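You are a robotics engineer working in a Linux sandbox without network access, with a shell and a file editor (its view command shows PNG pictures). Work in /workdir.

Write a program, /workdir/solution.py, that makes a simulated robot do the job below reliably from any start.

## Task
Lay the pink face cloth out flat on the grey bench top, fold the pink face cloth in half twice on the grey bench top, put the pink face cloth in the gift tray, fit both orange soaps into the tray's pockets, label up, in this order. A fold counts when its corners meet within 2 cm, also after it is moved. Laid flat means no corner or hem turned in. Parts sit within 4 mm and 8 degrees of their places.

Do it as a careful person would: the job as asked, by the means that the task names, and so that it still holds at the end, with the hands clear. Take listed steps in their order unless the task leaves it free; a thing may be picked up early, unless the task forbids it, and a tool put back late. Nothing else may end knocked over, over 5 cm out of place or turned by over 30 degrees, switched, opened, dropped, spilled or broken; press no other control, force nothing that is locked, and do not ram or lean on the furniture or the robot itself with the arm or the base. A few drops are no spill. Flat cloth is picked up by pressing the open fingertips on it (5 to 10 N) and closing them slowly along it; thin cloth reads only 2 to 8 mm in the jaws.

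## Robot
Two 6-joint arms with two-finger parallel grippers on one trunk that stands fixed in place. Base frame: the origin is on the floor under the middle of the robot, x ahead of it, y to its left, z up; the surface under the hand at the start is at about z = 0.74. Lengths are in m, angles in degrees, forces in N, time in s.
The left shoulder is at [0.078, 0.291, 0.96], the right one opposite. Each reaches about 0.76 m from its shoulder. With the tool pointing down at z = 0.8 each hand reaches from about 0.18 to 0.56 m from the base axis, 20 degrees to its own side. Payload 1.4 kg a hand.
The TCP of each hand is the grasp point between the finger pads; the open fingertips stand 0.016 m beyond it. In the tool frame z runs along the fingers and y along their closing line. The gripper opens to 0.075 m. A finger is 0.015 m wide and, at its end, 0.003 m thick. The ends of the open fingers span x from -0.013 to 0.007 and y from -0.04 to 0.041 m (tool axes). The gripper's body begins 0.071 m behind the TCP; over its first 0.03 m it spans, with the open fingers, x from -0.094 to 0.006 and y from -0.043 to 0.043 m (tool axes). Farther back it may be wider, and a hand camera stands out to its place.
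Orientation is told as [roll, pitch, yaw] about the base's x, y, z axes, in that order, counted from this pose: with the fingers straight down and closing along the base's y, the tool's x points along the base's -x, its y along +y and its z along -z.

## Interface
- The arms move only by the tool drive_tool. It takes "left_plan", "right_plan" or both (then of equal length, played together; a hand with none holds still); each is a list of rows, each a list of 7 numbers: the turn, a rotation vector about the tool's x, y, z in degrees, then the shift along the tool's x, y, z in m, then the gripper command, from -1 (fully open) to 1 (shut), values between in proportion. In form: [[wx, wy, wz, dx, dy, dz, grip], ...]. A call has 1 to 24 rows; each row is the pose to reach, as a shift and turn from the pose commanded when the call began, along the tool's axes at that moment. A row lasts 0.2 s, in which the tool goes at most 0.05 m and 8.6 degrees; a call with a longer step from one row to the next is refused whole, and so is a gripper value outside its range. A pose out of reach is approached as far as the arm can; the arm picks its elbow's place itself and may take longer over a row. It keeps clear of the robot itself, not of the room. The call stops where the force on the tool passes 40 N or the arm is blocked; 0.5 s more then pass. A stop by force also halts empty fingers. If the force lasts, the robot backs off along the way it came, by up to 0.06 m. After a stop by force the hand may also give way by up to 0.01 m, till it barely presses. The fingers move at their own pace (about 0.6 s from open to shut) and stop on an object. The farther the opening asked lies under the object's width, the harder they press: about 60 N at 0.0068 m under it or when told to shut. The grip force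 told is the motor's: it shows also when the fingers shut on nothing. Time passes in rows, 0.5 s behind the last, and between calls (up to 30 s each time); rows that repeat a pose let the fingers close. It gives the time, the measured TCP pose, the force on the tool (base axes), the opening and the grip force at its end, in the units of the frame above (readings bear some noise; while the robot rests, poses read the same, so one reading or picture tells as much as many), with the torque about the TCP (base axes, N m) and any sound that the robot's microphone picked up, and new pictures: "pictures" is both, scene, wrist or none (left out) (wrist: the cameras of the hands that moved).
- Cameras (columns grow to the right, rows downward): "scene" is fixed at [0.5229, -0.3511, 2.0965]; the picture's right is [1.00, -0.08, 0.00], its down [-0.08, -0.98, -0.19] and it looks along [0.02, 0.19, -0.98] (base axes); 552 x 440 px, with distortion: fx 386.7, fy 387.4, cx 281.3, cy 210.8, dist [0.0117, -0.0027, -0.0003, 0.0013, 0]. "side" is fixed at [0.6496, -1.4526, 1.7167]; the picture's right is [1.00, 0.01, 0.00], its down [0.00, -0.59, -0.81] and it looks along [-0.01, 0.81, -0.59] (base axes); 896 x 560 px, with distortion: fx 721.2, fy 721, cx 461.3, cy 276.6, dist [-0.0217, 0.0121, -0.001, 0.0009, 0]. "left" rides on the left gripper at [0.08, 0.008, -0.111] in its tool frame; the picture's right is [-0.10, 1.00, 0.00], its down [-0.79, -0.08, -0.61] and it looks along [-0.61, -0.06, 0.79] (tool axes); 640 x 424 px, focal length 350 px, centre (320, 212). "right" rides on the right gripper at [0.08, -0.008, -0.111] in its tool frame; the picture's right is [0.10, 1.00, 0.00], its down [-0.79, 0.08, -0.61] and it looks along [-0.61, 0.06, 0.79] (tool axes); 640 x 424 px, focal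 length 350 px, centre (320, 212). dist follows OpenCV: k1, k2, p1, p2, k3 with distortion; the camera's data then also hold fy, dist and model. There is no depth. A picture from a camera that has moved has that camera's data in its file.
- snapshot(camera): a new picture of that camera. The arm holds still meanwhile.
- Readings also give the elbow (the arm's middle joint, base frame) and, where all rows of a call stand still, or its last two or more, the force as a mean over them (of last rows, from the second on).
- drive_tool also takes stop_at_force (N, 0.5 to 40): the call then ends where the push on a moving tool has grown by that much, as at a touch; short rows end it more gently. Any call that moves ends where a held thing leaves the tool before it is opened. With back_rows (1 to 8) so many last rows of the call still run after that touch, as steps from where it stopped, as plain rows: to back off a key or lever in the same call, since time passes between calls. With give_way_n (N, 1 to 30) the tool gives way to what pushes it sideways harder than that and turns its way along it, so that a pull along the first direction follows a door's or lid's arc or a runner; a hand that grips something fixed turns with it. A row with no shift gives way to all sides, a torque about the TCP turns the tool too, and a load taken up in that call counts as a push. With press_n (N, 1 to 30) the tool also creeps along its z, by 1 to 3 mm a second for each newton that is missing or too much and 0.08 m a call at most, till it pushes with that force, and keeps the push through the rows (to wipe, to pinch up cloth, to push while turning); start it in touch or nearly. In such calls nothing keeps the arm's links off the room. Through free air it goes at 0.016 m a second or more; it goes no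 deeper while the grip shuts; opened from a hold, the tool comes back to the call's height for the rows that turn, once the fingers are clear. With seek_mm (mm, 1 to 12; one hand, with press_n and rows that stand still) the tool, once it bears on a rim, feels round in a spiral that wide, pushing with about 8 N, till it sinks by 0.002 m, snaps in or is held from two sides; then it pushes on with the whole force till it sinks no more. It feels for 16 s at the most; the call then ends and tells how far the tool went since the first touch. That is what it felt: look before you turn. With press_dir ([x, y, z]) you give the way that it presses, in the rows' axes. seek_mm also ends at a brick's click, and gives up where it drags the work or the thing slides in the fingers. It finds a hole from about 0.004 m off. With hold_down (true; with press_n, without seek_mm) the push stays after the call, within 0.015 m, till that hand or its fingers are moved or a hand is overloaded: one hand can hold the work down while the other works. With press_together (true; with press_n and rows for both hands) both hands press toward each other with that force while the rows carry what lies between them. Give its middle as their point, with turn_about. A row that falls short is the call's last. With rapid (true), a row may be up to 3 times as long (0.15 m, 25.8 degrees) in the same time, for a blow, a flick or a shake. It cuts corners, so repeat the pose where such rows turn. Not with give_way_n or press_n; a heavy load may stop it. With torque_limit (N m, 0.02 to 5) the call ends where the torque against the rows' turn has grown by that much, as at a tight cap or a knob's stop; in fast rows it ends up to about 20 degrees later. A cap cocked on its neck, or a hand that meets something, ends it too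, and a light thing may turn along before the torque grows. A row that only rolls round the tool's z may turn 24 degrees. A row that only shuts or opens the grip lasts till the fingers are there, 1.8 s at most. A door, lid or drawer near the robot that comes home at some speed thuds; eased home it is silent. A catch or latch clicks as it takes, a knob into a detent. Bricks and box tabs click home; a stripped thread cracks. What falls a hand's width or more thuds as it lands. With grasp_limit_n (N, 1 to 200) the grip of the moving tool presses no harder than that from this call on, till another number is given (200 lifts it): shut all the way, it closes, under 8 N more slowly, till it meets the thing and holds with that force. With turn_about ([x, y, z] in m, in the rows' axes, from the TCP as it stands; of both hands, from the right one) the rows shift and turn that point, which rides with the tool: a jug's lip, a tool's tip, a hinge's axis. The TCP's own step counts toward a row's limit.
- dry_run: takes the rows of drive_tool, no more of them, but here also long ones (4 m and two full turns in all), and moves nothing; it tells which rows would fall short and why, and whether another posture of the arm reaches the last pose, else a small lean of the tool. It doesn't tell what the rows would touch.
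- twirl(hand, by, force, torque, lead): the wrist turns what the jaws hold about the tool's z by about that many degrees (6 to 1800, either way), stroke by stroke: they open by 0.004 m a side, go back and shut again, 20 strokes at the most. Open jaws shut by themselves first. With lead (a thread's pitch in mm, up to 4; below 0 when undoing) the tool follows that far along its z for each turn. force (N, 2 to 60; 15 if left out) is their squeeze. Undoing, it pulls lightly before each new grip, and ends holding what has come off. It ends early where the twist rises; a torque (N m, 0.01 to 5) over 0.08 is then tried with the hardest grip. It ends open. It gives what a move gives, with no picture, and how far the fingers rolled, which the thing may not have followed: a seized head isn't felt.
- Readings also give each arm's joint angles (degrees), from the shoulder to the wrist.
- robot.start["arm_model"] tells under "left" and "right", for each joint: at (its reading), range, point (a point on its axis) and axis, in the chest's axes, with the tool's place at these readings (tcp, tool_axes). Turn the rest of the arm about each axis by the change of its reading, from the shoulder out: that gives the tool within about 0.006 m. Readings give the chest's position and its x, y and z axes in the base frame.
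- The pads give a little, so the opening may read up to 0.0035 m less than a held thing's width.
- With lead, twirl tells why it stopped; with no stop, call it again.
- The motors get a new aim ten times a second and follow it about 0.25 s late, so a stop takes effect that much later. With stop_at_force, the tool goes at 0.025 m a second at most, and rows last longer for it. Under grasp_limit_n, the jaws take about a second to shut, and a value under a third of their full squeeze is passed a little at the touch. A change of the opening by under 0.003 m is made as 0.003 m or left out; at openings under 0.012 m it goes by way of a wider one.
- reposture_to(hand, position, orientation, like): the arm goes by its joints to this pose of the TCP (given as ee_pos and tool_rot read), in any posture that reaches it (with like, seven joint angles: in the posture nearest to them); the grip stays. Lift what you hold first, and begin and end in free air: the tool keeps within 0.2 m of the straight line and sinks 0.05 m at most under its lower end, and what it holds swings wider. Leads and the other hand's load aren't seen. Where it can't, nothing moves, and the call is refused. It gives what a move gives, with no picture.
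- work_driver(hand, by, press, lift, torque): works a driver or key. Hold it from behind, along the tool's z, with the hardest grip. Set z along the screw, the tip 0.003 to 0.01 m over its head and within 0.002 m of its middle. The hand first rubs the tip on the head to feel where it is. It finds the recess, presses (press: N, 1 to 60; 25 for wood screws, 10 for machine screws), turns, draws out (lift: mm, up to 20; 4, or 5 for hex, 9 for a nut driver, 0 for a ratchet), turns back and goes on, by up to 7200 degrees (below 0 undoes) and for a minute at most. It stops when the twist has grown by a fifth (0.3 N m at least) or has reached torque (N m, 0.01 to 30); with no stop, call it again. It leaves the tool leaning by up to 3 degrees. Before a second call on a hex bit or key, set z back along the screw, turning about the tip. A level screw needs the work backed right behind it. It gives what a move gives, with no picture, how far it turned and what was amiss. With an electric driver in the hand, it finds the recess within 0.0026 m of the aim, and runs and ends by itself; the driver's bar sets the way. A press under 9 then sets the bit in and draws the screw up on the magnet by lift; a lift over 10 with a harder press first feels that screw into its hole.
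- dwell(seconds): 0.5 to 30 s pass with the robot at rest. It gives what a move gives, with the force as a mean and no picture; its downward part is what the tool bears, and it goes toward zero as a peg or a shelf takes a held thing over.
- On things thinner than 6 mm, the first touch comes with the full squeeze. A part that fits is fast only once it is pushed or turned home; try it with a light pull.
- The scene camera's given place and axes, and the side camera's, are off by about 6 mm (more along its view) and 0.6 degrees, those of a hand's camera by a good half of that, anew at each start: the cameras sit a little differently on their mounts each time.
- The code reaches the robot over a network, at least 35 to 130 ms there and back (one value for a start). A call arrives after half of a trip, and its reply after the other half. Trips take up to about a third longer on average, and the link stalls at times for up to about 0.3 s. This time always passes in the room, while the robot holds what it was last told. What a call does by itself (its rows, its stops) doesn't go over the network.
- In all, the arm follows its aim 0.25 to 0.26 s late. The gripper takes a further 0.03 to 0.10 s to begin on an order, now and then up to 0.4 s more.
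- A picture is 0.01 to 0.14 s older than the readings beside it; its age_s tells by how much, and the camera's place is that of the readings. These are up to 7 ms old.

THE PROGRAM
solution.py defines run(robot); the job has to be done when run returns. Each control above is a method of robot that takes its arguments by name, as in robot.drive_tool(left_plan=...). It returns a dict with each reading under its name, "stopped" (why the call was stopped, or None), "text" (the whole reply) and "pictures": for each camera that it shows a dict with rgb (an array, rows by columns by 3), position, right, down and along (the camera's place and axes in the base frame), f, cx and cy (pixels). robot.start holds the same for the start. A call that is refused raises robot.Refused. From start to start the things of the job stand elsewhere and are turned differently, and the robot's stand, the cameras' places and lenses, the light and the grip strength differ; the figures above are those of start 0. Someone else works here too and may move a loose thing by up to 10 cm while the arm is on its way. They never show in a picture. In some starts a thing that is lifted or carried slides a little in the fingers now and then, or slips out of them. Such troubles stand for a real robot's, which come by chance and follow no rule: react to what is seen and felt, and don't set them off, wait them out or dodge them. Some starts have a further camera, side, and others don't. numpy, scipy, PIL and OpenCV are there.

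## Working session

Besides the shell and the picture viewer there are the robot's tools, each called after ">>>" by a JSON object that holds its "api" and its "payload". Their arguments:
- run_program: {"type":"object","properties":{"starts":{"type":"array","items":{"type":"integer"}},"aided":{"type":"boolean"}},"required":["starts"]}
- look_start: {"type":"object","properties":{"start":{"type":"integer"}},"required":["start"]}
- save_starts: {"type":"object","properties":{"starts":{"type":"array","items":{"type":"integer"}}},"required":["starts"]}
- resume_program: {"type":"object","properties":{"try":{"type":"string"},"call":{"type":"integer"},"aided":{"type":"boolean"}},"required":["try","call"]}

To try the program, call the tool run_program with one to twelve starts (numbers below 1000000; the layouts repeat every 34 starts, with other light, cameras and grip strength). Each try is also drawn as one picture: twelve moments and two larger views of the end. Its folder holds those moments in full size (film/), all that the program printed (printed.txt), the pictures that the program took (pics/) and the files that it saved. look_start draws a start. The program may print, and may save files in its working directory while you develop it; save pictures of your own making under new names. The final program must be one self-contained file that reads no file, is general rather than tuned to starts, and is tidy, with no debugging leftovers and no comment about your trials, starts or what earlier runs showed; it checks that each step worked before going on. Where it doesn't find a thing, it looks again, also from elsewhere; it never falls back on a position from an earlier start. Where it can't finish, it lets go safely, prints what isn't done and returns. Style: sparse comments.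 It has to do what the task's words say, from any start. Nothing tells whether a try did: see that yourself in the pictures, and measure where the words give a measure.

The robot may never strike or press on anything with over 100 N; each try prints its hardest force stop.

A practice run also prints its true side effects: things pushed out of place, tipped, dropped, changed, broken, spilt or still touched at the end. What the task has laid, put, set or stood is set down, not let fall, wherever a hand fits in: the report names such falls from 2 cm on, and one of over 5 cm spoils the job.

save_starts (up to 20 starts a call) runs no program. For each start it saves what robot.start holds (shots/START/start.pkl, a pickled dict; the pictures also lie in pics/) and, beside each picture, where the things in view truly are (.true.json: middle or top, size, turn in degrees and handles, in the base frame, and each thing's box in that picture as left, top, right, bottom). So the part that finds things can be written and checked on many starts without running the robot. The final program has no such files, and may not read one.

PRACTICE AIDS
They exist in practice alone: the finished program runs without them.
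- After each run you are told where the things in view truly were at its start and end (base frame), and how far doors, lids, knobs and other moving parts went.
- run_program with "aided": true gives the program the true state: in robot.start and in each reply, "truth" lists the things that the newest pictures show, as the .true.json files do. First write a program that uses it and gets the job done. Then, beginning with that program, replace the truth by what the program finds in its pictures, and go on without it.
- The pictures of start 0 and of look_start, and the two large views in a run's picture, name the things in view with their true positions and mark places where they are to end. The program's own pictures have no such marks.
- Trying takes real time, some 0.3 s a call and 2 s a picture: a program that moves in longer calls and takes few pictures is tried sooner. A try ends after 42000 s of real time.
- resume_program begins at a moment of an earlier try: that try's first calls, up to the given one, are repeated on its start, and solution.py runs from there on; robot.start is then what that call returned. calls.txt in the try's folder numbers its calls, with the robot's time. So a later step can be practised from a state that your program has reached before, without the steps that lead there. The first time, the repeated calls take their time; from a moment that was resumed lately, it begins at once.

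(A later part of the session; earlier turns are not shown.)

```bash
cd /workdir; ls; wc -l src/*.py; cat mk.sh; cat strip.py
```

```text
__pycache__
al.py
an.py
an2.py
an3.py
an4.py
an5.py
an6.py
an7.py
an8.py
an9.py
bt.py
cd.py
cr.py
cs.py
e1.py
e2.py
e3.py
e4.py
e5.py
e6.py
ex.py
f1.py
f1v.py
f2.py
f3.py
fake.py
fm.py
geo.py
h2.py
jv.py
keys.py
kin.py
ld.py
lib0.py
lib1.py
log.txt
lv.py
mc.py
mk.sh
mm.py
mont.py
ov.py
pics
pk.py
pv.py
r1.py
r10.py
r2.py
r3.py
r4.py
r5.py
r6.py
r7.py
r8.py
r9.py
runs
seg.sh
shots
shots.json
sm.sh
sm2.sh
solution.py
src
start0
strip.py
sv.py
t1.py
t10.py
t11.py
t12.py
t2.py
t3.py
t4.py
t5.py
t6.py
t7.py
t8.py
t9.py
t_scene.py
t_tips.py
tl.py
tr.sh
v
vv.py
vw.py
vw2.py
wv.py
   204 src/a_base.py
   250 src/b_vision.py
   256 src/c_rig.py
   197 src/d_things.py
   669 src/e_cloth.py
   200 src/f_soap.py
    17 src/g_run.py
    21 src/x10.py
     6 src/x11.py
    38 src/x12.py
    30 src/x13.py
    16 src/x14.py
    34 src/x15.py
    30 src/x16.py
     7 src/x17.py
    14 src/x18.py
    35 src/x19.py
    50 src/x20.py
    33 src/x21.py
    39 src/x22.py
    55 src/x23.py
    22 src/x24.py
    54 src/x25.py
    67 src/x26.py
    56 src/x27.py
    20 src/x28.py
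    20 src/x29.py
   105 src/x30.py
     7 src/x31.py
    21 src/x9.py
    94 src/z_dev.py
  2667 total
#!/bin/sh
cd /workdir; cat src/a_base.py src/b_vision.py src/c_rig.py $(ls src/d_*.py 2>/dev/null) src/e_cloth.py $(ls src/f_*.py 2>/dev/null) src/z_dev.py keys.py "$@" > solution.py
import re
s=''.join(open(f'src/{n}.py').read() for n in ('a_base','b_vision','c_rig','d_things','e_cloth','f_soap','g_run'))
s='\n'.join(l for l in s.split('\n') if '#DEV' not in l)
s=re.sub(r'\n+(# -{20})',r'\n\n\n\1',s); s=re.sub(r'\n{4,}','\n\n\n',s).rstrip()+'\n'
assert not re.search(r'\b(VAR|DBG|log\(|dev_|NOW|TRUTH)',s.replace('np.log(','')),re.findall(r'.*\b(?:VAR|DBG|log\(|dev_|NOW|TRUTH).*',s)
open('solution.py','w').write(s); compile(s,'solution.py','exec'); print(len(s.split('\n')),'lines')
```

```bash
cd /workdir; sed -n 1,420p src/e_cloth.py
```

```text
# ---------------------------------------------------------------- the cloth

# The height of the cloth's silhouette by its layers; 3 stands for a heap.
EDGE = {1: 0.003, 2: 0.013, 3: 0.009, 4: 0.02}
BED_LEVEL = TRAY[2] + BED[2]


class Spot:
    """A pinch at `at`, steered by the outline's point `mark`.

    At an edge, one finger pins the cloth there while the other sweeps the edge `inward` against it;
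    the hand leans as it closes, so that the sweeping finger stays `step` below the pinning one.
    """

    def __init__(self, at, mark, R, inward=None, step=0.0, trim=0.0):
        self.at, self.mark, self.R, self.inward, self.step, self.trim = at, mark, R, inward, step, trim

    def pads(self, pose, width):
        """The ends of the pinning and of the sweeping finger."""
        p, R = pose
        half = width / 2 * R[:, 1] * np.sign(R[:2, 1] @ self.inward)
        return tips(p, R) + half, tips(p, R) - half

    def stop(self, width, height, rock=0.0):
        """The fingertips' middle at an opening, with the lower one at a height, and the orientation."""
        if self.inward is None:
            return self.at, height, width, self.R
        lean = self.trim + math.asin(min((self.step + rock) / max(width, 0.016), 0.64))
        R = turn_of(-lean * np.r_[left_of(self.inward), 0]) @ self.R
        back = width / 2 * R[:2, 1] * np.sign(R[:2, 1] @ self.inward)
        return self.at - back, height + width / 2 * abs(R[2, 1]), width, R


def pair_of_grasps(places, options, room):
    """The cheapest orientations for both hands that keep them apart: (cost, orientations), or None."""
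    left, right = (options[h][:50] for h in HANDS)
    for cost, *turns in sorted(((a[0] + b[0], a[1], b[1]) for a in left for b in right), key=lambda p: p[0]):
        if gap_between(*[(over(places[h], 0, R), R) for h, R in zip(HANDS, turns)]) > room:
            return cost, dict(zip(HANDS, turns))
    return None


def swing_of(point, centre, to):
    """How far the cloth turns, like a trailer, when it is dragged by a point, and how much it may buckle."""
    angle = wrap(bearing(centre - point) - bearing(point - to))
    left = math.atan(math.tan(math.radians(angle / 2)) * math.exp(-norm(to - point) / 0.25))
    return 2 * math.degrees(left) - angle, max(abs(angle) - 65, 0)


def landing(tray, turn, off):
    """Where a pinch, `off` the packet's middle, ends on the tray's bed, and the way to the packet's spine."""
    trail = heading(bearing(tray[1][:, 0]) + turn)
    return points_of(tray, BED)[:2] + (off[0] + 0.004) * trail + off[1] * left_of(trail), trail


class Cloth:
    def __init__(self, rig):
        self.rig = rig
        self.shift = {h: np.zeros(2) for h in HANDS}
        self.floor = dict.fromkeys(HANDS, 0.0)
        self.sighted = set()
        self.tried, self.doubled = [], []
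        self.tray = None
        self.near = np.array([0.31, 0.15])
        self.ahead = np.array([1.0, 0.0])
        self.spine = left_of(self.ahead)

    def place(self, x, y):
        """A point of the work area, counted from the middle of its near side."""
        return self.near + x * self.ahead + y * left_of(self.ahead)

    def look(self):
        """The cloth's outline, with the hands out of the way; also keeps the work area clear of the tray."""
        self.tray = self.rig.search(find_tray, 'the tray')
        outline = self.rig.search(find_cloth, 'the cloth')
        self.near[1] = np.clip(points_of(self.tray, CUBE * TRAY)[:, 1].max() + 0.2, 0.15, 0.26)
        dev_outline(outline)  #DEV
        return outline

    def sight(self, hand, points, mark, radius=0.035, search=0.04, z=0.003):
        """Update where this hand finds what an outline shows; returns the change, or None."""
        change = match_outline(self.rig.hand_view(hand), points + self.shift[hand], mark + self.shift[hand],
                               radius, search if hand in self.sighted else 0.06, z)
        log('  sight', hand, None if change is None else (change * 1000).round(), (self.shift[hand] * 1000).round(), DBG.pop('match', ''))  #DEV
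        if change is not None:
            self.shift[hand] = self.shift[hand] + change
            self.sighted.add(hand)
            for other in set(HANDS) - self.sighted:
                self.shift[other] = 0.7 * self.shift[hand]
        return change

    def paths(self, ways, turns=None):
        """Poses that take the fingertips through stops (xy, height, opening, orientation), the wrists leaning apart."""
        paths = {h: [] for h in ways}
        for stops in zip(*ways.values()):
            axis = np.r_[left_of(unit(stops[0][0] - stops[-1][0])), 0]
            for tilt in np.radians(np.arange(0, 25, 2)):
                poses = [leaning(h, stop[0] + self.shift[h], stop[1],
                                 turn_of(SIGN[h] * tilt * axis) @ (stop[3] if len(stop) > 3 else turns[h]))
                         for h, stop in zip(ways, stops)]
                if len(poses) < 2 or gap_between(*poses) > 0.028:
                    break
            for hand, pose, stop in zip(ways, poses, stops):
                paths[hand].append((*pose, stop[2] if len(stop) > 2 else None))
        return paths

    def hover(self, shape, spots, width, layers, radius=0.035):
        """Bring the open fingers over the spots as the hands' own cameras see them."""
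        rig, height = self.rig, 0.014 + 0.005 * layers

        def above(z):
            return self.paths({h: [s.stop(width, z)] for h, s in spots.items()})

        high = {h: path[0][:2] for h, path in above(height + 0.055).items()}
        if not rig.travel(high, width, then=above(height + 0.022), hold=1, pictures='wrist'):
            return False
        for look in range(3):
            changes = [self.sight(h, shape, s.mark, radius, z=EDGE[layers]) for h, s in spots.items()]
            if any(c is None for c in changes):
                self.shift, self.sighted = {h: np.zeros(2) for h in HANDS}, set()
                return False
            if look and max(map(norm, changes)) < 0.008:
                break
            if not rig.move(above(height), step=0.012, hold=1, check=True):
                return False
            rig.settle(list(spots), 0.003, 2)
            rig.stay(list(spots), pictures='wrist')
        return True

    def gauge(self, hand, shape, spot, layers):
        """Note the point of the cloth on which the inner finger has come down; returns how far it is off."""
        p, R = self.rig.pose(hand)
        pad = spot.pads((p, R), self.rig.width(hand))[0]
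        level = pad[2] + min(0.007 * R[2, 0], -0.013 * R[2, 0]) - BENCH
        self.floor[hand] = level - 0.0015 * layers
        change = self.sight(hand, shape, spot.mark, 0.022, 0.02, level + EDGE[layers] - EDGE[1])
        if change is not None and layers > 1:
            # The finger's dent bends the edges ahead, so only the nearest one is trusted.
            self.shift[hand] = self.shift[hand] - change + (change @ spot.inward) * spot.inward
        off, spot.at = pad[:2] - self.shift[hand] - spot.at, pad[:2] - self.shift[hand]
        log(f'  gauge {hand[0]} in={off @ spot.inward * 1000:.1f} side={off @ left_of(spot.inward) * 1000:.1f} level={level * 1000:.1f}')  #DEV
        return off

    def pinch(self, shape, spots, width, layers=1, exact=False, push=6.0, level=0.0):
        """Pinch the cloth at the spots; False if it is not there or not caught."""
        rig = self.rig
        if not self.hover(shape, spots, width, layers):
            return False

        def close(hands, widths, lift=0.0, rock=0.0, **options):
            paths = self.paths({h: [s.stop(w, level + lift + 0.001, rock) for w in widths] for h, s in spots.items()})
            return rig.move({h: paths[h] for h in hands}, **options)

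        def touch(rock, finger, **options):
            """Bear down on one finger alone; returns the heights at which it is read."""
            close(spots, [width], 0.003 if finger else 0.003 * layers, rock, step=0.008)
            close(spots, [width], 0.0, rock, push=4.0, hold=2, **options)
            dev_show(rig, list(spots), 'touch')  #DEV
            return {h: s.pads(rig.pose(h), width)[finger][2] for h, s in spots.items()}

        if exact:
            bench, clear = touch(0.007, 1), 0.004 + 0.005 * layers
            for tries in range(3):
                shifts, wanted = dict(self.shift), {h: s.at for h, s in spots.items()}
                close(spots, [width], clear, -0.005, step=0.012)
                cloth = touch(-0.005, 0, pictures='wrist')
                offs = {h: self.gauge(h, shape, s, layers) for h, s in spots.items()}
                if tries == 2 or all(abs(offs[h] @ s.inward) < 0.005 and norm(offs[h]) < 0.01 for h, s in spots.items()):
                    break
                log('NOTE again')  #DEV
                close(spots, [width], clear, -0.005, step=0.012)
                for hand, spot in spots.items():
                    spot.at, self.shift[hand] = wanted[hand], shifts[hand] - 0.8 * offs[hand]
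            bias = 0.001 if layers < 4 else -0.003
            for hand, spot in spots.items():
                spot.trim = np.clip(cloth[hand] - bench[hand] - spot.step - bias, -0.005, 0.005) / width
                log(f'  LEVEL {hand[0]} layers={layers} bench={(bench[hand] - BENCH) * 1000:.1f} step={(cloth[hand] - bench[hand]) * 1000:.1f} trim={math.degrees(spot.trim):.1f}')  #DEV
        elif not close(spots, [width], step=0.008):
            return False
        # Small changes of the opening get lost, so the last one is large.
        widths = [*np.linspace(width, 0.013, math.ceil((width - 0.013) / 0.0045) + 1), 0.0012 * exact]
        if not close(spots, widths, push=push, hold=3):
            close(spots, [0], push=push, hold=2)
        dev_show(rig, list(spots), 'pinch')  #DEV
        slack = [h for h in spots if rig.squeeze(h) < 5]
        if slack:
            close(slack, [0.008, 0], push=push, hold=3)
            dev_show(rig, slack, 'regrip')  #DEV
        return all(rig.width(h) > 0.001 for h in spots)

    def carry(self, ways, turns=None, step=0.02, **options):
        """Take the fingertips through their stops; False if the cloth is lost on the way."""
        done = self.rig.move(self.paths(ways, turns), step=step, check=True, **options)
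        dev_show(self.rig, list(ways), 'carry')  #DEV
        return done and all(self.rig.width(h) > 0.0008 for h in ways)

    def let_go(self):
        """Bring whatever is held down to the bench, open and lift off."""
        rig, width = self.rig, 0.045
        paths = {}
        for hand in HANDS:
            p, R = rig.arms[hand].goal
            if tips(p, R)[2] > BENCH + 0.045 and 0.0008 < rig.width(hand) < 0.025:
                paths[hand] = [(*leaning(hand, tips(p, R)[:2], 0.04, R), None)]
        if paths:
            rig.move(paths)
        poses = {h: rig.arms[h].goal for h in HANDS if rig.arms[h].width < 0.025}
        if poses:
            rig.move({h: [(p + f * width / 2 * abs(R[2, 1]) * UP, R, f * width) for f in (0.3, 0.65, 1)]
                      for h, (p, R) in poses.items()}, hold=1)
        rig.rise(HANDS, 0.1)

    def attempt(self, step, *details):
        """Make a step, let go whatever comes of it, and look again."""
        if NOW[0] > VAR['cap']: raise TimeoutError  #DEV
        try:
            step(*details)
        except (Failed, self.rig.robot.Refused) as why:
            print(f'A step was cut short: {why}')
            log('NOTE cut short', why)  #DEV
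        self.let_go()
        return self.look()

    # Spreading

    def staleness(self, xy):
        return sum(norm(xy - old) < 0.03 for old in self.tried[-10:] + 4 * self.doubled)

    def hems(self, outline):
        """Pairs of corners that may be the ends of one hem: (doubt, corner, next corner), the likeliest first."""
        corners = [c for c in outline.corners if sum(norm(c.xy - old) < 0.045 for old in self.doubled) < 2]
        found = []
        for i, a in enumerate(corners):
            for b in (corners[(i + k) % len(corners)] for k in (1, 2, 3)[:len(corners) - 1]):
                length = norm(b.xy - a.xy)
                doubt = (abs(length - CLOTH) + outline.bulge(a, b)
                         + 0.002 * (max(a.angle - 100, 0) + max(b.angle - 100, 0)))
                if doubt < 0.065 and length < CLOTH + 0.02:
                    found.append((1000 * doubt + 5 * (self.staleness(a.xy) + self.staleness(b.xy)), a, b))
        return sorted(found, key=lambda f: f[0])

    def lay_stop(self, hand, x, z):
        return self.place(0.025 + x, SIGN[hand] * (CLOTH / 2 - 0.018)), z

    def hem_holds(self, a, b):
        """Ways for both hands to take a hem by its ends: (cost, spots, orientations at the end)."""
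        inward = left_of(unit(b.xy - a.xy))
        for pair, by_edge in itertools.product(((a, b), (b, a)), (True, False)):
            ends, side = dict(zip(HANDS, pair)), unit(pair[0].xy - pair[1].xy)
            square = wrap(bearing(left_of(self.ahead)) - bearing(side))
            if abs(square) > 92:
                continue
            if by_edge:
                places = {h: c.xy - SIGN[h] * 0.018 * side + 0.012 * inward for h, c in ends.items()}
                options = {h: grasps(h, places[h] + self.shift[h], along(inward, 7), 20) for h in HANDS}
            else:
                places = {h: c.xy + 0.02 * c.inward for h, c in ends.items()}
                options = {h: grasps(h, places[h] + self.shift[h], across(c.inward), 40) for h, c in ends.items()}
            for hand in HANDS:
                xy, z = self.lay_stop(hand, 0, 0)
                finals = [tool(yaw_of(R) + square, 12) for _, R in options[hand]]
                options[hand] = [o for o, R in zip(options[hand], finals)
                                 if abs(wrap(yaw_of(R) - bearing(xy - base_of(hand)[:2]))) < 106]
            found = pair_of_grasps(places, options, 0.025)
            if found:
                cost, turns = found
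                spots = {h: Spot(places[h] + 0.016 * inward, c.xy, turns[h], inward) if by_edge
                         else Spot(places[h], c.xy, turns[h]) for h, c in ends.items()}
                cost = (0.2 * cost + 0.1 * abs(square) + 0.5 * max(abs(square) - 68, 0)
                        + (0 if by_edge else 15 + 20 * (pair[0] is b)))
                yield cost, spots, {h: tool(yaw_of(turns[h]) + square, 12) for h in HANDS}

    def hang_and_lay(self, outline, spots, turns):
        """Lift a hem till the cloth hangs free, then draw it down flat toward the robot."""
        log('LAY', 'corner' if spots['left'].inward is None else 'edge', *[s.mark.round(2) for s in spots.values()])  #DEV

        def ways(*stops):
            return {h: [self.lay_stop(h, x, z) for x, z in stops] for h in HANDS}

        self.tried += [s.mark for s in spots.values()]
        if not (self.pinch(outline.points, spots, 0.044)
                and self.carry({h: [(s.at, 0.04)] for h, s in spots.items()}, {h: s.R for h, s in spots.items()})):
            return
        # A thick hold may be a crease and not a corner: it is used only when met for the second time.
        doubled = [h for h in spots if self.rig.width(h) > 0.0056]
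        if doubled and not self.doubled:
            log('NOTE doubled')  #DEV
            self.doubled = [spots[h].mark for h in doubled]
            return
        self.doubled = 2 * [self.place(0, SIGN[h] * CLOTH / 2) for h in doubled]
        if self.carry(ways((0.15, 0.2), (0.26, 0.31), (0.34, 0.295)), turns, 0.03, hold=3):
            self.carry(ways((0.34, 0.275), (0.34, 0.275), (0.25, 0.24), (0.16, 0.165), (0.095, 0.09), (0.06, 0.055),
                            (0.035, 0.032), (0.015, 0.017), (0, 0.008)), turns, 0.12, rapid=True)

    def drags_to_bring(self, outline, a, b):
        """Drags by either end of a hem, costed by how well it then lies for both hands."""
        drags = []
        for corner, other, sign in ((a, b, 1), (b, a, -1)):
            for x in np.arange(0.0, 0.26, 0.03):
                for y in np.arange(-0.13, 0.2, 0.03):
                    to = self.place(x, y)
                    swing, buckle = swing_of(corner.xy, outline.centre, to)
                    if buckle < 20 and norm(to - corner.xy) > 0.05:
                        end = to + rz(math.radians(swing))[:2, :2] @ (other.xy - corner.xy)
                        cost = (norm(to - self.place(0.04, 0.13 * sign)) ** 2
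                                + norm(end - self.place(0.04, -0.13 * sign)) ** 2
                                + 20 * min((end - self.near) @ self.ahead + 0.03, 0) ** 2)
                        drags.append((cost + 0.01 * self.staleness(corner.xy) + 0.001 * buckle, corner, to))
        return drags

    def drags_to_open(self, outline):
        """Long outward drags, by the corners that look most like the cloth's own."""
        drags = []
        for corner in outline.corners:
            for x, y, cost in ((-0.03, 0.12, 0), (-0.03, 0.04, 3), (0, -0.12, 15), (0.24, 0.17, 45), (0.2, -0.1, 55)):
                to = self.place(x, y)
                way = to - corner.xy
                if norm(way) > 0.08:
                    cost += (2 * max(corner.angle - 100, 0) + 15 * self.staleness(corner.xy)
                             + 20 * unit(way) @ corner.inward + 250 * (corner.xy - outline.centre) @ self.ahead
                             + 200 * max(0.23 - norm(way), 0) + 1.5 * swing_of(corner.xy, outline.centre, to)[1])
                    drags.append((cost, corner, to))
        return drags

    def within_reach(self, drags):
        """For each corner its cheapest drag that a hand can make: (hand, spot, where to)."""
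        options, done = {}, set()
        for _, corner, to in sorted(drags, key=lambda d: d[0]):
            at = corner.xy + 0.02 * corner.inward
            if corner not in options:
                options[corner] = [(*o, h) for h in HANDS
                                   for o in grasps(h, at + self.shift[h], across(corner.inward), 60)[:1]]
            usable = [o for o in options[corner] if norm(to - base_of(o[2])[:2]) < 0.62]
            if usable and corner not in done:
                done.add(corner)
                _, R, hand = min(usable, key=lambda o: o[0])
                yield hand, Spot(at, corner.xy, R), to

    def drag(self, outline, hand, spot, to):
        self.tried.append(spot.mark)
        log('PULL', hand, spot.mark, to)  #DEV
        if self.pinch(outline.points, {hand: spot}, 0.044, 3):
            way, azimuth = to - spot.mark, bearing(to - base_of(hand)[:2])
            yaw = wrap(yaw_of(spot.R) - azimuth) + swing_of(spot.mark, outline.centre, to)[0]
            if self.carry({hand: [(spot.at + 0.15 * way, 0.04)]}, {hand: spot.R}, 0.03):
                self.doubled = []
                self.carry({hand: [(spot.at + 0.9 * way, 0.025), (spot.at + way, 0.007)]},
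                           {hand: tool(azimuth + np.clip(yaw, -95, 95))}, 0.03)

    def shake_out(self, outline):
        """Lift the cloth by one point till it hangs free, and draw it down over the work area."""
        holds = []
        for corner, depth in itertools.product(outline.corners, (0.025, 0.045, 0.07)):
            at = corner.xy + depth * corner.inward
            inside, outside = -self.overhang(at), (abs(self.in_tray(at)) - TRAY[:2]).max()
            for hand in HANDS if max(inside, outside) > 0.033 else ():
                holds += [(cost + 600 * depth + 25 * self.staleness(corner.xy), hand, Spot(at, corner.xy, R), inside > 0)
                          for cost, R in grasps(hand, at + self.shift[hand], across(corner.inward), 60)[:1]]
        if not holds:
            raise Failed('no hand can pinch the cloth')
        _, hand, spot, on_bed = min(holds, key=lambda h: h[0])
        log('SHAKE', hand, spot.at, on_bed)  #DEV
        self.tried.append(spot.mark)
        self.doubled = []
        far, near = self.place(0.22, 0.02 * SIGN[hand]), self.place(0, 0.02 * SIGN[hand])
        turn = {hand: tool(bearing(far - base_of(hand)[:2]))}
        if (self.pinch(outline.points, {hand: spot}, 0.044, 3, level=BED_LEVEL * on_bed)
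                and self.carry({hand: [(spot.at, 0.1)]}, {hand: spot.R})
                and self.carry({hand: [(spot.at, 0.33), (far, 0.4)]}, turn, 0.035, hold=4)):
            self.carry({hand: [(far, 0.3), ((far + near) / 2, 0.1), (near, 0.025), (near, 0.007)]}, turn, 0.035)

    def moves(self, outline):
        """The moves that may spread the cloth further, the best first."""
        hems = self.hems(outline) if outline.area > 0.56 * CLOTH ** 2 else []
        holds = [(doubt + cost, *hold) for doubt, *hem in hems[:4] for cost, *hold in self.hem_holds(*hem)]
        log('  holds', [round(h[0]) for h in holds], [round(h[0]) for h in hems])  #DEV
        for cost, *hold in sorted(holds, key=lambda h: h[0])[:3]:
            if cost < hems[0][0] + 55:
                yield self.hang_and_lay, *hold
        for drags in [self.drags_to_bring(outline, *hem[1:]) for hem in hems[:1]] + [self.drags_to_open(outline)]:
            for drag in self.within_reach(drags):
                yield self.drag, *drag
        yield self.shake_out,

    def spread(self, outline, tangled):
        """Work on the cloth till it lies flat where both hands can fold it."""
        stuck, best, idle = 0, 0.0, 6 * tangled
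        for _ in range(40):
            if outline.is_flat() and self.near_corners(outline):
                return outline
            if outline.area > best + 0.002:
                best, idle = outline.area, idle * (not best)
            if idle > 5 or self.touches_tray(outline):
                moves, best, idle = [(self.shake_out,)], 0.0, -1
            else:
                moves = list(itertools.islice(self.moves(outline), stuck // 2 + 1))
            move, *details = moves[stuck // 2 % len(moves)]
            before, outline = outline, self.attempt(move, outline, *details)
            stuck, idle = stuck + 1 if outline.is_like(before) else 0, idle + 1
        raise Failed('the cloth does not lie flat')

    # Folding

    def frame_of(self, outline, ahead=None):
        """The outline's corners, near left, near right, far right, far left, and its axes."""
        quad = outline.quad()
        quad = np.roll(quad, -int(np.argmin((quad + np.roll(quad, -1, 0)) @ (self.ahead if ahead is None else ahead))), 0)
        return quad, unit(quad[2] + quad[3] - quad[0] - quad[1]), unit(quad[0] + quad[3] - quad[1] - quad[2])

    def steady(self, hand, *poses, least=-12):
        """Orientations of one pitch for the fingertips at places (xy, yaw, roll), or None."""
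        for pitch in sorted(range(least, 45, 2), key=abs):
            turns = [tool(yaw, pitch, roll) for _, yaw, roll in poses]
            places = [xy + self.shift[hand] for xy, *_ in poses]
            if all(reaches(hand, over(xy + k * unit(xy - base_of(hand)[:2]), z, R), R)
                   for xy, R in zip(places, turns) for k, z in ((-0.006, -0.02), (0.012, 0), (0.012, 0.04))):
                return turns
        return None
```

```bash
cd /workdir; sed -n 420,670p src/e_cloth.py; cat src/g_run.py src/x31.py src/z_dev.py
```

```text
    def near_corners(self, outline):
        """The pinches for the first fold, if the flat cloth lies well for it."""
        quad, u, v = self.frame_of(outline)
        if norm((quad[0] + quad[1]) / 2 - self.near) > 0.07 or u @ self.ahead < 0.95:
            return None
        spots = {}
        for hand, corner in zip(HANDS, quad):
            s = SIGN[hand]
            at, yaw = corner - s * 0.022 * v + 0.036 * u, bearing(-s * v)
            turns = self.steady(hand, (at - 0.019 * u, yaw, s * 5), (corner - s * 0.022 * v + 0.13 * u, yaw, 0), least=14)
            if not turns:
                return None
            spots[hand] = Spot(at, corner, turns[1], u, 0.003)
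        return spots

    def unroll(self, pins, level, width, rock=0.0, sweep=0.0):
        """Undo a pinch: one finger pins the layers down while the other lets their edge out.

        The pinning finger leaves by a `sweep` over the edge, which lays it down if it still stands.
        """
        def stop(spot, w, z, out):
            xy, *rest = spot.stop(w, z, rock * w)
            return xy - out * sweep * spot.inward, *rest

        def stops(*steps):
            return {h: [stop(s, w, self.floor[h] + level + z, out) for w, z, out in steps] for h, s in pins.items()}

        widths = np.linspace(0.014, width, math.ceil((width - 0.014) / 0.009) + 1)
        self.carry(stops(*[(w, 0, 0) for w in widths]), hold=1)
        self.carry(stops((width, 0.009, 0), (width, 0.018, 0.1), (width, 0.025, 0.8), (width, 0.047, 1)))

    def lay_on(self, shape, marks, ends, turns, way, layers, sights):
        """Bring held edges down on `ends` by sight, steeply so that nothing slides, and let them unroll.

        Each sight is (search, gain, limit, stops before it). The cameras look along the hem and judge
        that distance poorly, so what they find that way counts only up to the limit, and by the gain.
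        """
        rig, start, side = self.rig, dict(self.shift), left_of(way)

        def approach(*stops, **options):
            return self.carry({h: [(xy - x * way, self.floor[h] + z) for x, z in stops] for h, xy in ends.items()},
                              turns, 0.015, hold=1, **options)

        for search, gain, limit, *stops in sights:
            if not approach(*stops):
                break
            if search < 0.03:
                rig.settle(list(ends), 0.002, 2)
            rig.stay(list(ends), pictures='wrist')
            for hand in ends:
                self.sight(hand, shape, marks[hand], 0.022, search, self.floor[hand] + EDGE[layers] + 0.001)
                aside = (self.shift[hand] - start[hand]) @ side
                self.shift[hand] = self.shift[hand] + (gain * np.clip(aside, -limit, limit) - aside) * side
            dev_track('lay', self, *VAR['uv'])  #DEV
        else:
            level = 0.003 + 0.005 * layers
            pins = {h: Spot(xy - 0.003 * way, None, tool(yaw_of(turns[h]), pitch_of(turns[h])), -way)
                    for h, xy in ends.items()}
            if approach((0.005, 0.018 + 0.008 * layers), (0, 0.004 + 0.008 * layers)):
                self.carry({h: [(*s.stop(0.006, self.floor[h] + level)[:2], None, s.R)] for h, s in pins.items()},
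                           None, 0.008, hold=1)
                self.unroll(pins, level, 0.04 + 0.006 * layers, -0.3, 0.03 * (layers == 1))
        self.shift = start

    def first_fold(self, outline):
        """Lift the near hem till the rest has slid closer, then lay it on the far hem."""
        log('FOLD1')  #DEV
        quad, u, v = self.frame_of(outline)
        dev_order(quad); VAR['uv'] = u, v  #DEV
        spots = self.near_corners(outline)
        if not self.pinch(quad, spots, 0.048, exact=True):
            return
        slid, ends = quad - 0.115 * u, {}
        marks, turns = dict(zip(HANDS, slid[:1:-1])), {h: s.R for h, s in spots.items()}
        for hand, spot in spots.items():
            grip = spot.at - spot.mark
            short = grip @ u + 0.002 + 0.008 * SIGN[hand]
            # The upper layer is set off to the right, as the inner layers creep out in the second fold.
            ends[hand] = marks[hand] - short * u + (grip @ v - 0.013) * v
            log('BITE', hand, round(1000 * grip @ u), round(1000 * grip @ v), self.rig.width(hand))  #DEV
        if self.carry({h: [(s.at + 0.003 * u, 0.03), (s.at - 0.04 * u, 0.145)] for h, s in spots.items()}, turns):
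            self.lay_on(slid, marks, ends, turns, u, 1, [(0.06, 1, 0.006, (0.11, 0.085), (0.1, 0.06)),
                                                         (0.04, 1, 0.02, (0.062, 0.075), (0.04, 0.068)),
                                                         (0.02, 1, 0.025, (0.022, 0.055), (0.012, 0.04))])

    def second_fold(self, outline, least):
        """Lay the strip's left end on its right one, if the jaws hold a thickness of at `least` that."""
        log('FOLD2')  #DEV
        rig, hand, bite, inset = self.rig, 'left', 0.039, 0.05
        quad, u, v = self.frame_of(outline)
        VAR['uv'] = u, v  #DEV
        left, right = unit(quad[0] - quad[3]), unit(quad[1] - quad[2])
        edge, end = quad[3] + inset * left, quad[2] + inset * right
        turns = self.steady(hand, (edge, bearing(u), 0), (end + bite * v, bearing(u), 0), least=0)
        if not turns:
            return self.slide(quad, self.place(0.09, 0))
        spot = Spot(edge - bite * v, quad[3] + 0.5 * inset * left, turns[0], -v, 0.006)
        if not self.pinch(quad, {hand: spot}, bite + 0.014, 2, True, push=8.0):
            return
        grip = spot.at - edge
        end = end + grip - (0.003 + 2 * grip @ v) * v + 0.005 * u
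        rise = [(spot.at + f * (end - spot.at), z) for f, z in ((0.3, 0.085), (0.45, 0.095))]
        if (self.carry({hand: [(spot.at - 0.004 * v, 0.025, None, spot.stop(0, 0)[3])]}) and rig.width(hand) > least
                and self.carry({hand: rise}, {hand: turns[0]}) and rig.width(hand) > least):
            self.lay_on(quad, {hand: quad[2]}, {hand: end}, {hand: turns[1]}, -v, 2,
                        [(0.06, 0.9, 0.012, (0.062, 0.096)), (0.04, 0.9, 0.018, (0.042, 0.088), (0.022, 0.07)),
                         (0.02, 0.9, 0.018, (0.011, 0.053))])
        else:
            log('NOTE thin', rig.width(hand))  #DEV
            # The lower layer is slipping out: draw the end back taut and let it settle.
            self.carry({hand: [(spot.at + 0.008 * v, 0.04, None, turns[0])]})
            self.carry({hand: [(spot.at + 0.02 * v, 0.04, 0.04), (spot.at + 0.035 * v, 0.05, 0.06)]},
                       {hand: turns[0]}, 0.008)

    # Stowing

    def slide(self, quad, to):
        """Press the open fingers on the folded cloth and shift it as a whole."""
        log('SLIDE', quad.mean(0), to)  #DEV
        at = quad.mean(0)
        for hand in sorted(HANDS, key=lambda h: norm(at - base_of(h)[:2])):
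            yaw = bearing(at - base_of(hand)[:2])
            turns = self.steady(hand, (at, yaw, 0), (to, yaw, 0))
            if turns:
                break
        else:
            raise Failed('the folded cloth is out of reach')
        turn = {hand: turns[0]}
        if (self.hover(quad, {hand: Spot(at, at, turns[0])}, 0.066, 4, 0.07)
                and self.carry({hand: [(at, 0.012)]}, turn, 0.01)
                and self.carry({hand: [(at, 0.009)]}, turn, push=5.0, hold=1)):
            self.carry({hand: [(to, 0.009)]}, turn, 0.01, push=5.0, hold=1)

    def in_tray(self, points):
        return (points - self.tray[0][:2]) @ self.tray[1][:2, :2]

    def overhang(self, points):
        """How far the points reach beyond the tray's bed."""
        return abs(self.in_tray(points) - BED[:2]).max() - HALF_BED

    def stow_plan(self, at, inward, off):
        """How best to pinch the packet at a place and land it: (orientation, turn in the tray), or None."""
        hand, plans, yaw = 'right', [], bearing(inward) - 90
        poses = (at - 0.025 * inward, yaw, 8), (at, yaw, 40)
        for turn in (0, 90, 180, 270):
            end, trail = landing(self.tray, turn, off)
            azimuth, final = bearing(end - base_of(hand)[:2]), bearing(trail) - 90
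            if abs(wrap(final - azimuth)) < 100:
                both = self.steady(hand, *poses, (end, final, 35), (end + 0.06 * trail, final, 40),
                                   (end - 0.025 * trail, final, 10), least=-4)
                turns = both or self.steady(hand, *poses, least=-4)
                if turns:
                    pitch = pitch_of(turns[0])
                    plans.append((abs(pitch) + 50 * (not both) + 0.1 * abs(wrap(final - yaw)), tool(yaw, pitch), turn))
        log('  plans', [(round(c), round(pitch_of(R)), t) for c, R, t in plans])  #DEV
        return min(plans, key=lambda p: p[0])[1:] if plans else None

    def stow(self, outline, bite, least):
        """Scoop the packet up beside its open corner and draw it down into the tray."""
        log('STOW')  #DEV
        rig, hand = self.rig, 'right'
        quad, u, v = self.frame_of(outline, self.spine)
        at, axes = quad[1] + 0.027 * unit(quad[0] - quad[1]) + bite * u, np.array([u, v])
        plan = self.stow_plan(at, u, axes @ (at - quad.mean(0)))
        if not plan:
            return self.slide(quad, self.place(0.06, -0.07))
        R, turn = plan
        spot = Spot(at, quad[1] + 0.02 * v, R, u, 0.012)

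        def goal(tray):
            end, trail = landing(tray, turn, axes @ (spot.at - quad.mean(0)))
            return Spot(end, None, rz(math.radians(bearing(trail) - bearing(u))) @ R, trail, 0.008, spot.trim)

        def down(*stops, **options):
            return self.carry({hand: [(end.at + x * end.inward, self.floor[hand] + BED_LEVEL + z, None,
                                       end.stop(0, 0, 0.004 * (z > 0.03))[3]) for x, z in stops]}, **options)

        def find_bed():
            shift, view = np.r_[self.shift[hand], 0], rig.hand_view(hand)
            view.hide_pink()
            seen = sight_tray(view, (self.tray[0] + shift, self.tray[1]))
            log('  tray', None if seen is None else (seen[0] - self.tray[0] - shift) * 1000, DBG); DBG.clear()  #DEV
            return seen

        end = goal(self.tray)
        above = self.paths({hand: [(end.at + 0.02 * end.inward, 0.1, None, end.stop(0, 0)[3])]})[hand][0][:2]
        rig.travel({hand: above}, 0.06, hold=1, pictures='wrist')
        seen = find_bed()
        if not self.pinch(quad, {hand: spot}, bite + 0.018, 4, True, 8.0):
            return
        rig.stay([hand], pictures='wrist'); dev_state('held', u, v)  #DEV
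        if rig.width(hand) < least:
            log('NOTE thin', rig.width(hand))  #DEV
            return self.unroll({hand: spot}, 0.013, bite + 0.012)
        end = goal(self.tray if seen is None else (seen[0] - np.r_[self.shift[hand], 0], seen[1]))
        if not (self.carry({hand: [(spot.at + x * u, z) for x, z in ((0.005, 0.045), (0.025, 0.095), (0.03, 0.15))]},
                           {hand: spot.stop(0, 0)[3]})
                and down((0.06, 0.15), step=0.025, hold=1, pictures='wrist')):
            return
        # The tray may have been moved meanwhile.
        seen = find_bed()
        if seen is not None:
            anew = goal((seen[0] - np.r_[self.shift[hand], 0], seen[1]))
            if norm(anew.at - end.at) > 0.025:
                log('NOTE tray moved', anew.at - end.at)  #DEV
                end = anew
                down((0.06, 0.15), step=0.025, hold=1)
        if (down((0.055, 0.105), (0.035, 0.069), (0.013, 0.044), step=0.012)
                and down((0.002, 0.029), (0, 0.022), step=0.01, hold=1)):
            self.spine = end.inward
            rig.stay([hand], pictures='wrist'); dev_state('down', self.spine, left_of(self.spine))  #DEV
            self.unroll({hand: end}, 0.013 + BED_LEVEL, bite + 0.012)
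            rig.stay([hand], pictures='wrist')  #DEV

    # The whole

    def fold(self, outline):
        """Fold the flat cloth twice."""
        outline = self.attempt(self.first_fold, outline)
        dev_state('fold1', *VAR['uv'])  #DEV
        for least in (0.0058, 0.0058, 0.0058, 0.003, 0.003):
            if not outline.is_folded(1, 0.5):
                break
            self.spine = left_of(self.frame_of(outline)[1])
            outline = self.attempt(self.second_fold, outline, least)
            dev_state('fold2', self.spine, left_of(self.spine))  #DEV
        return outline

    def put_in(self, outline):
        """Stow the packet as long as it lies folded on the bench."""
        for bite, least in ((0.046, 0.007), (0.052, 0.007), (0.052, 0.007), (0.052, 0.005), (0.052, 0.005)):
            if not outline.is_folded(0.5, 0.5) or self.touches_tray(outline):
                break
            outline = self.attempt(self.stow, outline, bite, least)
            dev_state('stow', self.spine, left_of(self.spine)); dev_tray(self, outline)  #DEV
        return outline

    def touches_tray(self, outline):
        return (abs(self.in_tray(outline.points)) < TRAY[:2] - 0.004).all(1).any()

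    def finish(self):
        """Spread, fold and stow the cloth, beginning anew whenever it comes undone."""
        outline = self.look()
        for rounds in range(8):
            outline = self.spread(outline, rounds and outline.area < 0.56 * CLOTH ** 2)
            outline = self.put_in(self.fold(outline))
            if outline.is_folded(0.5, 0.5) and self.overhang(outline.points) < 0.012:
                return
        raise Failed('the cloth does not lie folded in the tray')


def run(robot):
    rig = Rig(robot)
    cloth, soaps = Cloth(rig), Soaps(rig)
    left = ['folding the cloth and putting it in the tray', 'fitting the soaps']
    try:
        for step in (cloth.finish, soaps.fill):
            step()
            left.pop(0)
    except (Failed, robot.Refused) as why:
        print(f'Not done: {" and ".join(left)} ({why}).')
    try:
        cloth.let_go()
        rig.park()
    except (Failed, robot.Refused) as why:
        print(f'The hands could not be parked ({why}).')
real_run=run
def run(robot):
    dev_reply(robot.start); VAR['cap']=CAP
    try: real_run(robot)
    except Exception: log('  | EXC',traceback.format_exc()[-600:])
    log('END',NOW[0],dev_misfit())
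CAP=420
import time, traceback
np.set_printoptions(precision=3, suppress=True, linewidth=220)
LOG = open('log.txt', 'w'); T0 = time.time(); TRUTH = {}; NOW = [0]; VAR = {}
def log(*a): print(*a, file=LOG, flush=True)
def dev_reply(r):
    NOW[0] = r.get('time_s', NOW[0])
    soaps = []
    for t in r.get('truth') or []:
        TRUTH[t['name']] = t
        if 'guest soap' in t['name']: soaps.append(t)
    if soaps: TRUTH['soaps'] = soaps
    extra = [l for l in r['text'].split('\n') if l.startswith(('stopped', 'left hand', 'right hand', 'sound', 'heard'))]
    if extra: log('  |', str(extra)[:230])
def dev_show(rig, hands, tag):
    for h in ([hands] if isinstance(hands, str) else hands):
        p, R = rig.pose(h); L = rig.reply
        log(f"  {tag:7s} t={L['time_s']:.0f} {h[0]} p={p} e={((p - rig.arms[h].goal[0]) * 1000).round(1)} rot={np.round(L[h + '_tool_rot'])} F={np.round(L.get(h + '_mean force', L[h + '_wrist_force']))} w={L[h + '_width']} ff={L[h + '_finger_force']}")
def dev_side(rig):
    try: dev_reply(rig.robot.snapshot(camera='side'))
    except Exception: pass
def dev_outline(o):
    c = TRUTH.get('pink face cloth'); s = ''
    if c:
        oc = np.array(c['own_corners']); s = f"open={c['lies_open']} top={c['top_z']} oc={oc.round(3).tolist()}"
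    log(f"LOOK t={NOW[0]:.0f}/{time.time() - T0:.0f} area={o.area / CLOTH ** 2:.2f} angles={[round(k.angle) for k in o.corners]} {s}")
def dev_gaps(tag, u, v):
    c = TRUTH.get('pink face cloth')
    if not c: return
    oc = np.array(c['own_corners']); B = np.array([u, v])
    log('GAPS', tag, ' '.join(f"{i}-{j}:{((B @ (oc[i, :2] - oc[j, :2])) * 1000).round().astype(int).tolist()}" for i, j in ((1, 0), (2, 3), (0, 3), (1, 2))), 'z', ((oc[:, 2] - BENCH) * 1000).round().astype(int).tolist(), 'max', round(1000 * max(norm(a[:2] - b[:2]) for a in oc for b in oc)))
def which(robot):
    k = np.array(robot.start['pictures']['scene']['position'])
    return min(KEYS, key=lambda i: np.linalg.norm(KEYS[i] - k))

def dev_pose(pose): return f"{(pose[0] * 1000).round(1)} {Rot.from_matrix(pose[1]).as_euler('xyz', degrees=True).round(1)}".replace('  ', ' ')
def dev_misfit():
    t = TRUTH.get('wooden gift tray')
    if not t: return ''
    tray = level_pose(t['centre'], 0.772, t['yaw'])
    fits = [(misfit(level_pose(s['centre'], s['centre'][2], s['yaw']), tray, k), s['tilt']) for s in TRUTH.get('soaps', []) for k in (0, 1)]
    return ' '.join(f"true {(f[0][0] * 1000).round(1)} {f[0][1]:.0f} {f[1]}" for f in fits if norm(f[0][0][:2]) < 0.04) + f" tray {t['centre'][:2]} {t['yaw']}"

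def dev_resync(rig):
    for h in HANDS:
        R = tool(55 * SIGN[h]); p = over((0.21, 0.53 * SIGN[h]), 0.17, R)
        rig.reply = rig.robot.reposture_to(hand=h, position=p.tolist(), orientation=Rot.from_matrix(R @ DOWN).as_euler('xyz', degrees=True).tolist())
        rig.arms[h].sent = rig.arms[h].goal = (p, R)
def true_pairs(u, v):
    """fold 1: {hand: top - bottom}"""
    oc = np.array(TRUTH['pink face cloth']['own_corners']); k = np.argsort(-oc[:, :2] @ v); out = {}
    for h, pair in zip(HANDS, (k[:2], k[2:])):
        b, t = pair[np.argsort(oc[pair, 2])]; out[h] = (t, b)
    return out
def dev_state(tag, u, v):
    c = TRUTH['pink face cloth']; oc = np.array(c['own_corners']); B = np.array([u, v]); P = VAR.get('pairs')
    if not P: return
    r = lambda a: np.round(np.asarray(a) * 1000).astype(int).tolist()
    A, Bq, C, D = P['right'][1], P['right'][0], P['left'][0], P['left'][1]
    d = lambda i, j: r(B @ (oc[i, :2] - oc[j, :2]))
    far = norm(oc[A, :2] - oc[D, :2]) > 0.15
    log('ST', tag, f"B-A{d(Bq, A)} C-D{d(C, D)}" if far else f"B{d(Bq, A)} C{d(C, A)} D{d(D, A)} max={round(1000 * max(norm(a[:2] - b[:2]) for a in oc for b in oc))}",
        'z', r(oc[[A, Bq, C, D], 2] - BENCH), 'A', r(B @ oc[A, :2]), *(['D', r(B @ oc[D, :2])] if far else []), 'top', r(c['top_z'] - BENCH), f't={NOW[0]:.0f}')
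    SHOTS.append((NOW[0], tag, oc[[A, Bq, C, D]].tolist())); __import__('json').dump(SHOTS, open('shots.json', 'w'))
SHOTS = []
dev_gaps = dev_state
def dev_track(tag, job, u, v):
    """own corners (ordered as at the flat look) and fingertips, in u, v"""
    oc = np.array(TRUTH['pink face cloth']['own_corners'])[VAR['order']]; B = np.array([u, v])
    r = lambda a: np.round(np.asarray(a) * 1000).astype(int).tolist()
    f = lambda p: r(np.r_[B @ p[:2], p[2] - BENCH])
    log('TR', tag, 'L tip', f(tips(*job.rig.pose('left'))), 'C', f(oc[0]), 'D', f(oc[3]), 'sh', r(B @ job.shift['left']), '| R tip', f(tips(*job.rig.pose('right'))), 'B', f(oc[1]), 'A', f(oc[2]), 'sh', r(B @ job.shift['right']), 'top', r(TRUTH['pink face cloth']['top_z'] - BENCH))
def dev_order(quad):
    oc = np.array(TRUTH['pink face cloth']['own_corners'])[:, :2]
    VAR['order'] = k = [int(np.argmin(np.linalg.norm((oc - oc.mean(0)) - (q - quad.mean(0)), axis=1))) for q in quad]
    VAR['pairs'] = dict(left=(k[0], k[3]), right=(k[1], k[2]))
def dev_bite(job, spots, u, v):
    job.rig.stay(HANDS, pictures='wrist'); dev_reply(job.rig.robot.snapshot(camera='scene')); dev_track('pinch', job, u, v)
    oc = np.array(TRUTH['pink face cloth']['own_corners'])[VAR['order']]
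    log('BITE', *[f"{h[0]} gauged {(s.at - s.mark) @ u * 1000:.0f} true {265 - (oc[j, :2] - oc[i, :2]) @ u * 1000:.0f}" for (h, s), (i, j) in zip(spots.items(), ((0, 3), (1, 2)))])
def dev_view(job, tag, hand, xy, way):
    P = VAR['pairs']; oc = np.array(TRUTH['pink face cloth']['own_corners'])[[P['right'][1], P['right'][0], P['left'][0], P['left'][1]]]
    rig = job.rig; pic = dict(rig.reply['pictures'][hand]); pic['rgb'] = np.asarray(pic['rgb'], np.uint8)
    __import__('pickle').dump(dict(pic=pic, pose=rig.pose(hand), hand=hand, xy=xy + job.shift[hand], way=way, oc=oc, mounts=rig.arms[hand].mounts, floor=job.floor[hand]), open(f'view_{tag}_{NOW[0]:.0f}.pkl', 'wb'))
    log('  view', tag, hand)

def dev_tray(job, o):
    w = job.spine; c = points_of(job.tray, BED)[:2]; rel = (o.points - c) @ np.array([w, left_of(w)]).T
    log('BED along', (rel[:, 0].min() * 1000).round(), (rel[:, 0].max() * 1000).round(), 'across', (rel[:, 1].min() * 1000).round(), (rel[:, 1].max() * 1000).round(), 'area', round(o.area / CLOTH ** 2, 3), 'overhang', round(job.overhang(o.points), 3), 'tray', job.tray[0][:2].round(3))
def quiet(f):
    def g(*a, **k):
        try: return f(*a, **k)
        except (KeyError, TypeError): return None
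    return g
dev_state, dev_track, dev_order, dev_misfit = map(quiet, (dev_state, dev_track, dev_order, dev_misfit))
```

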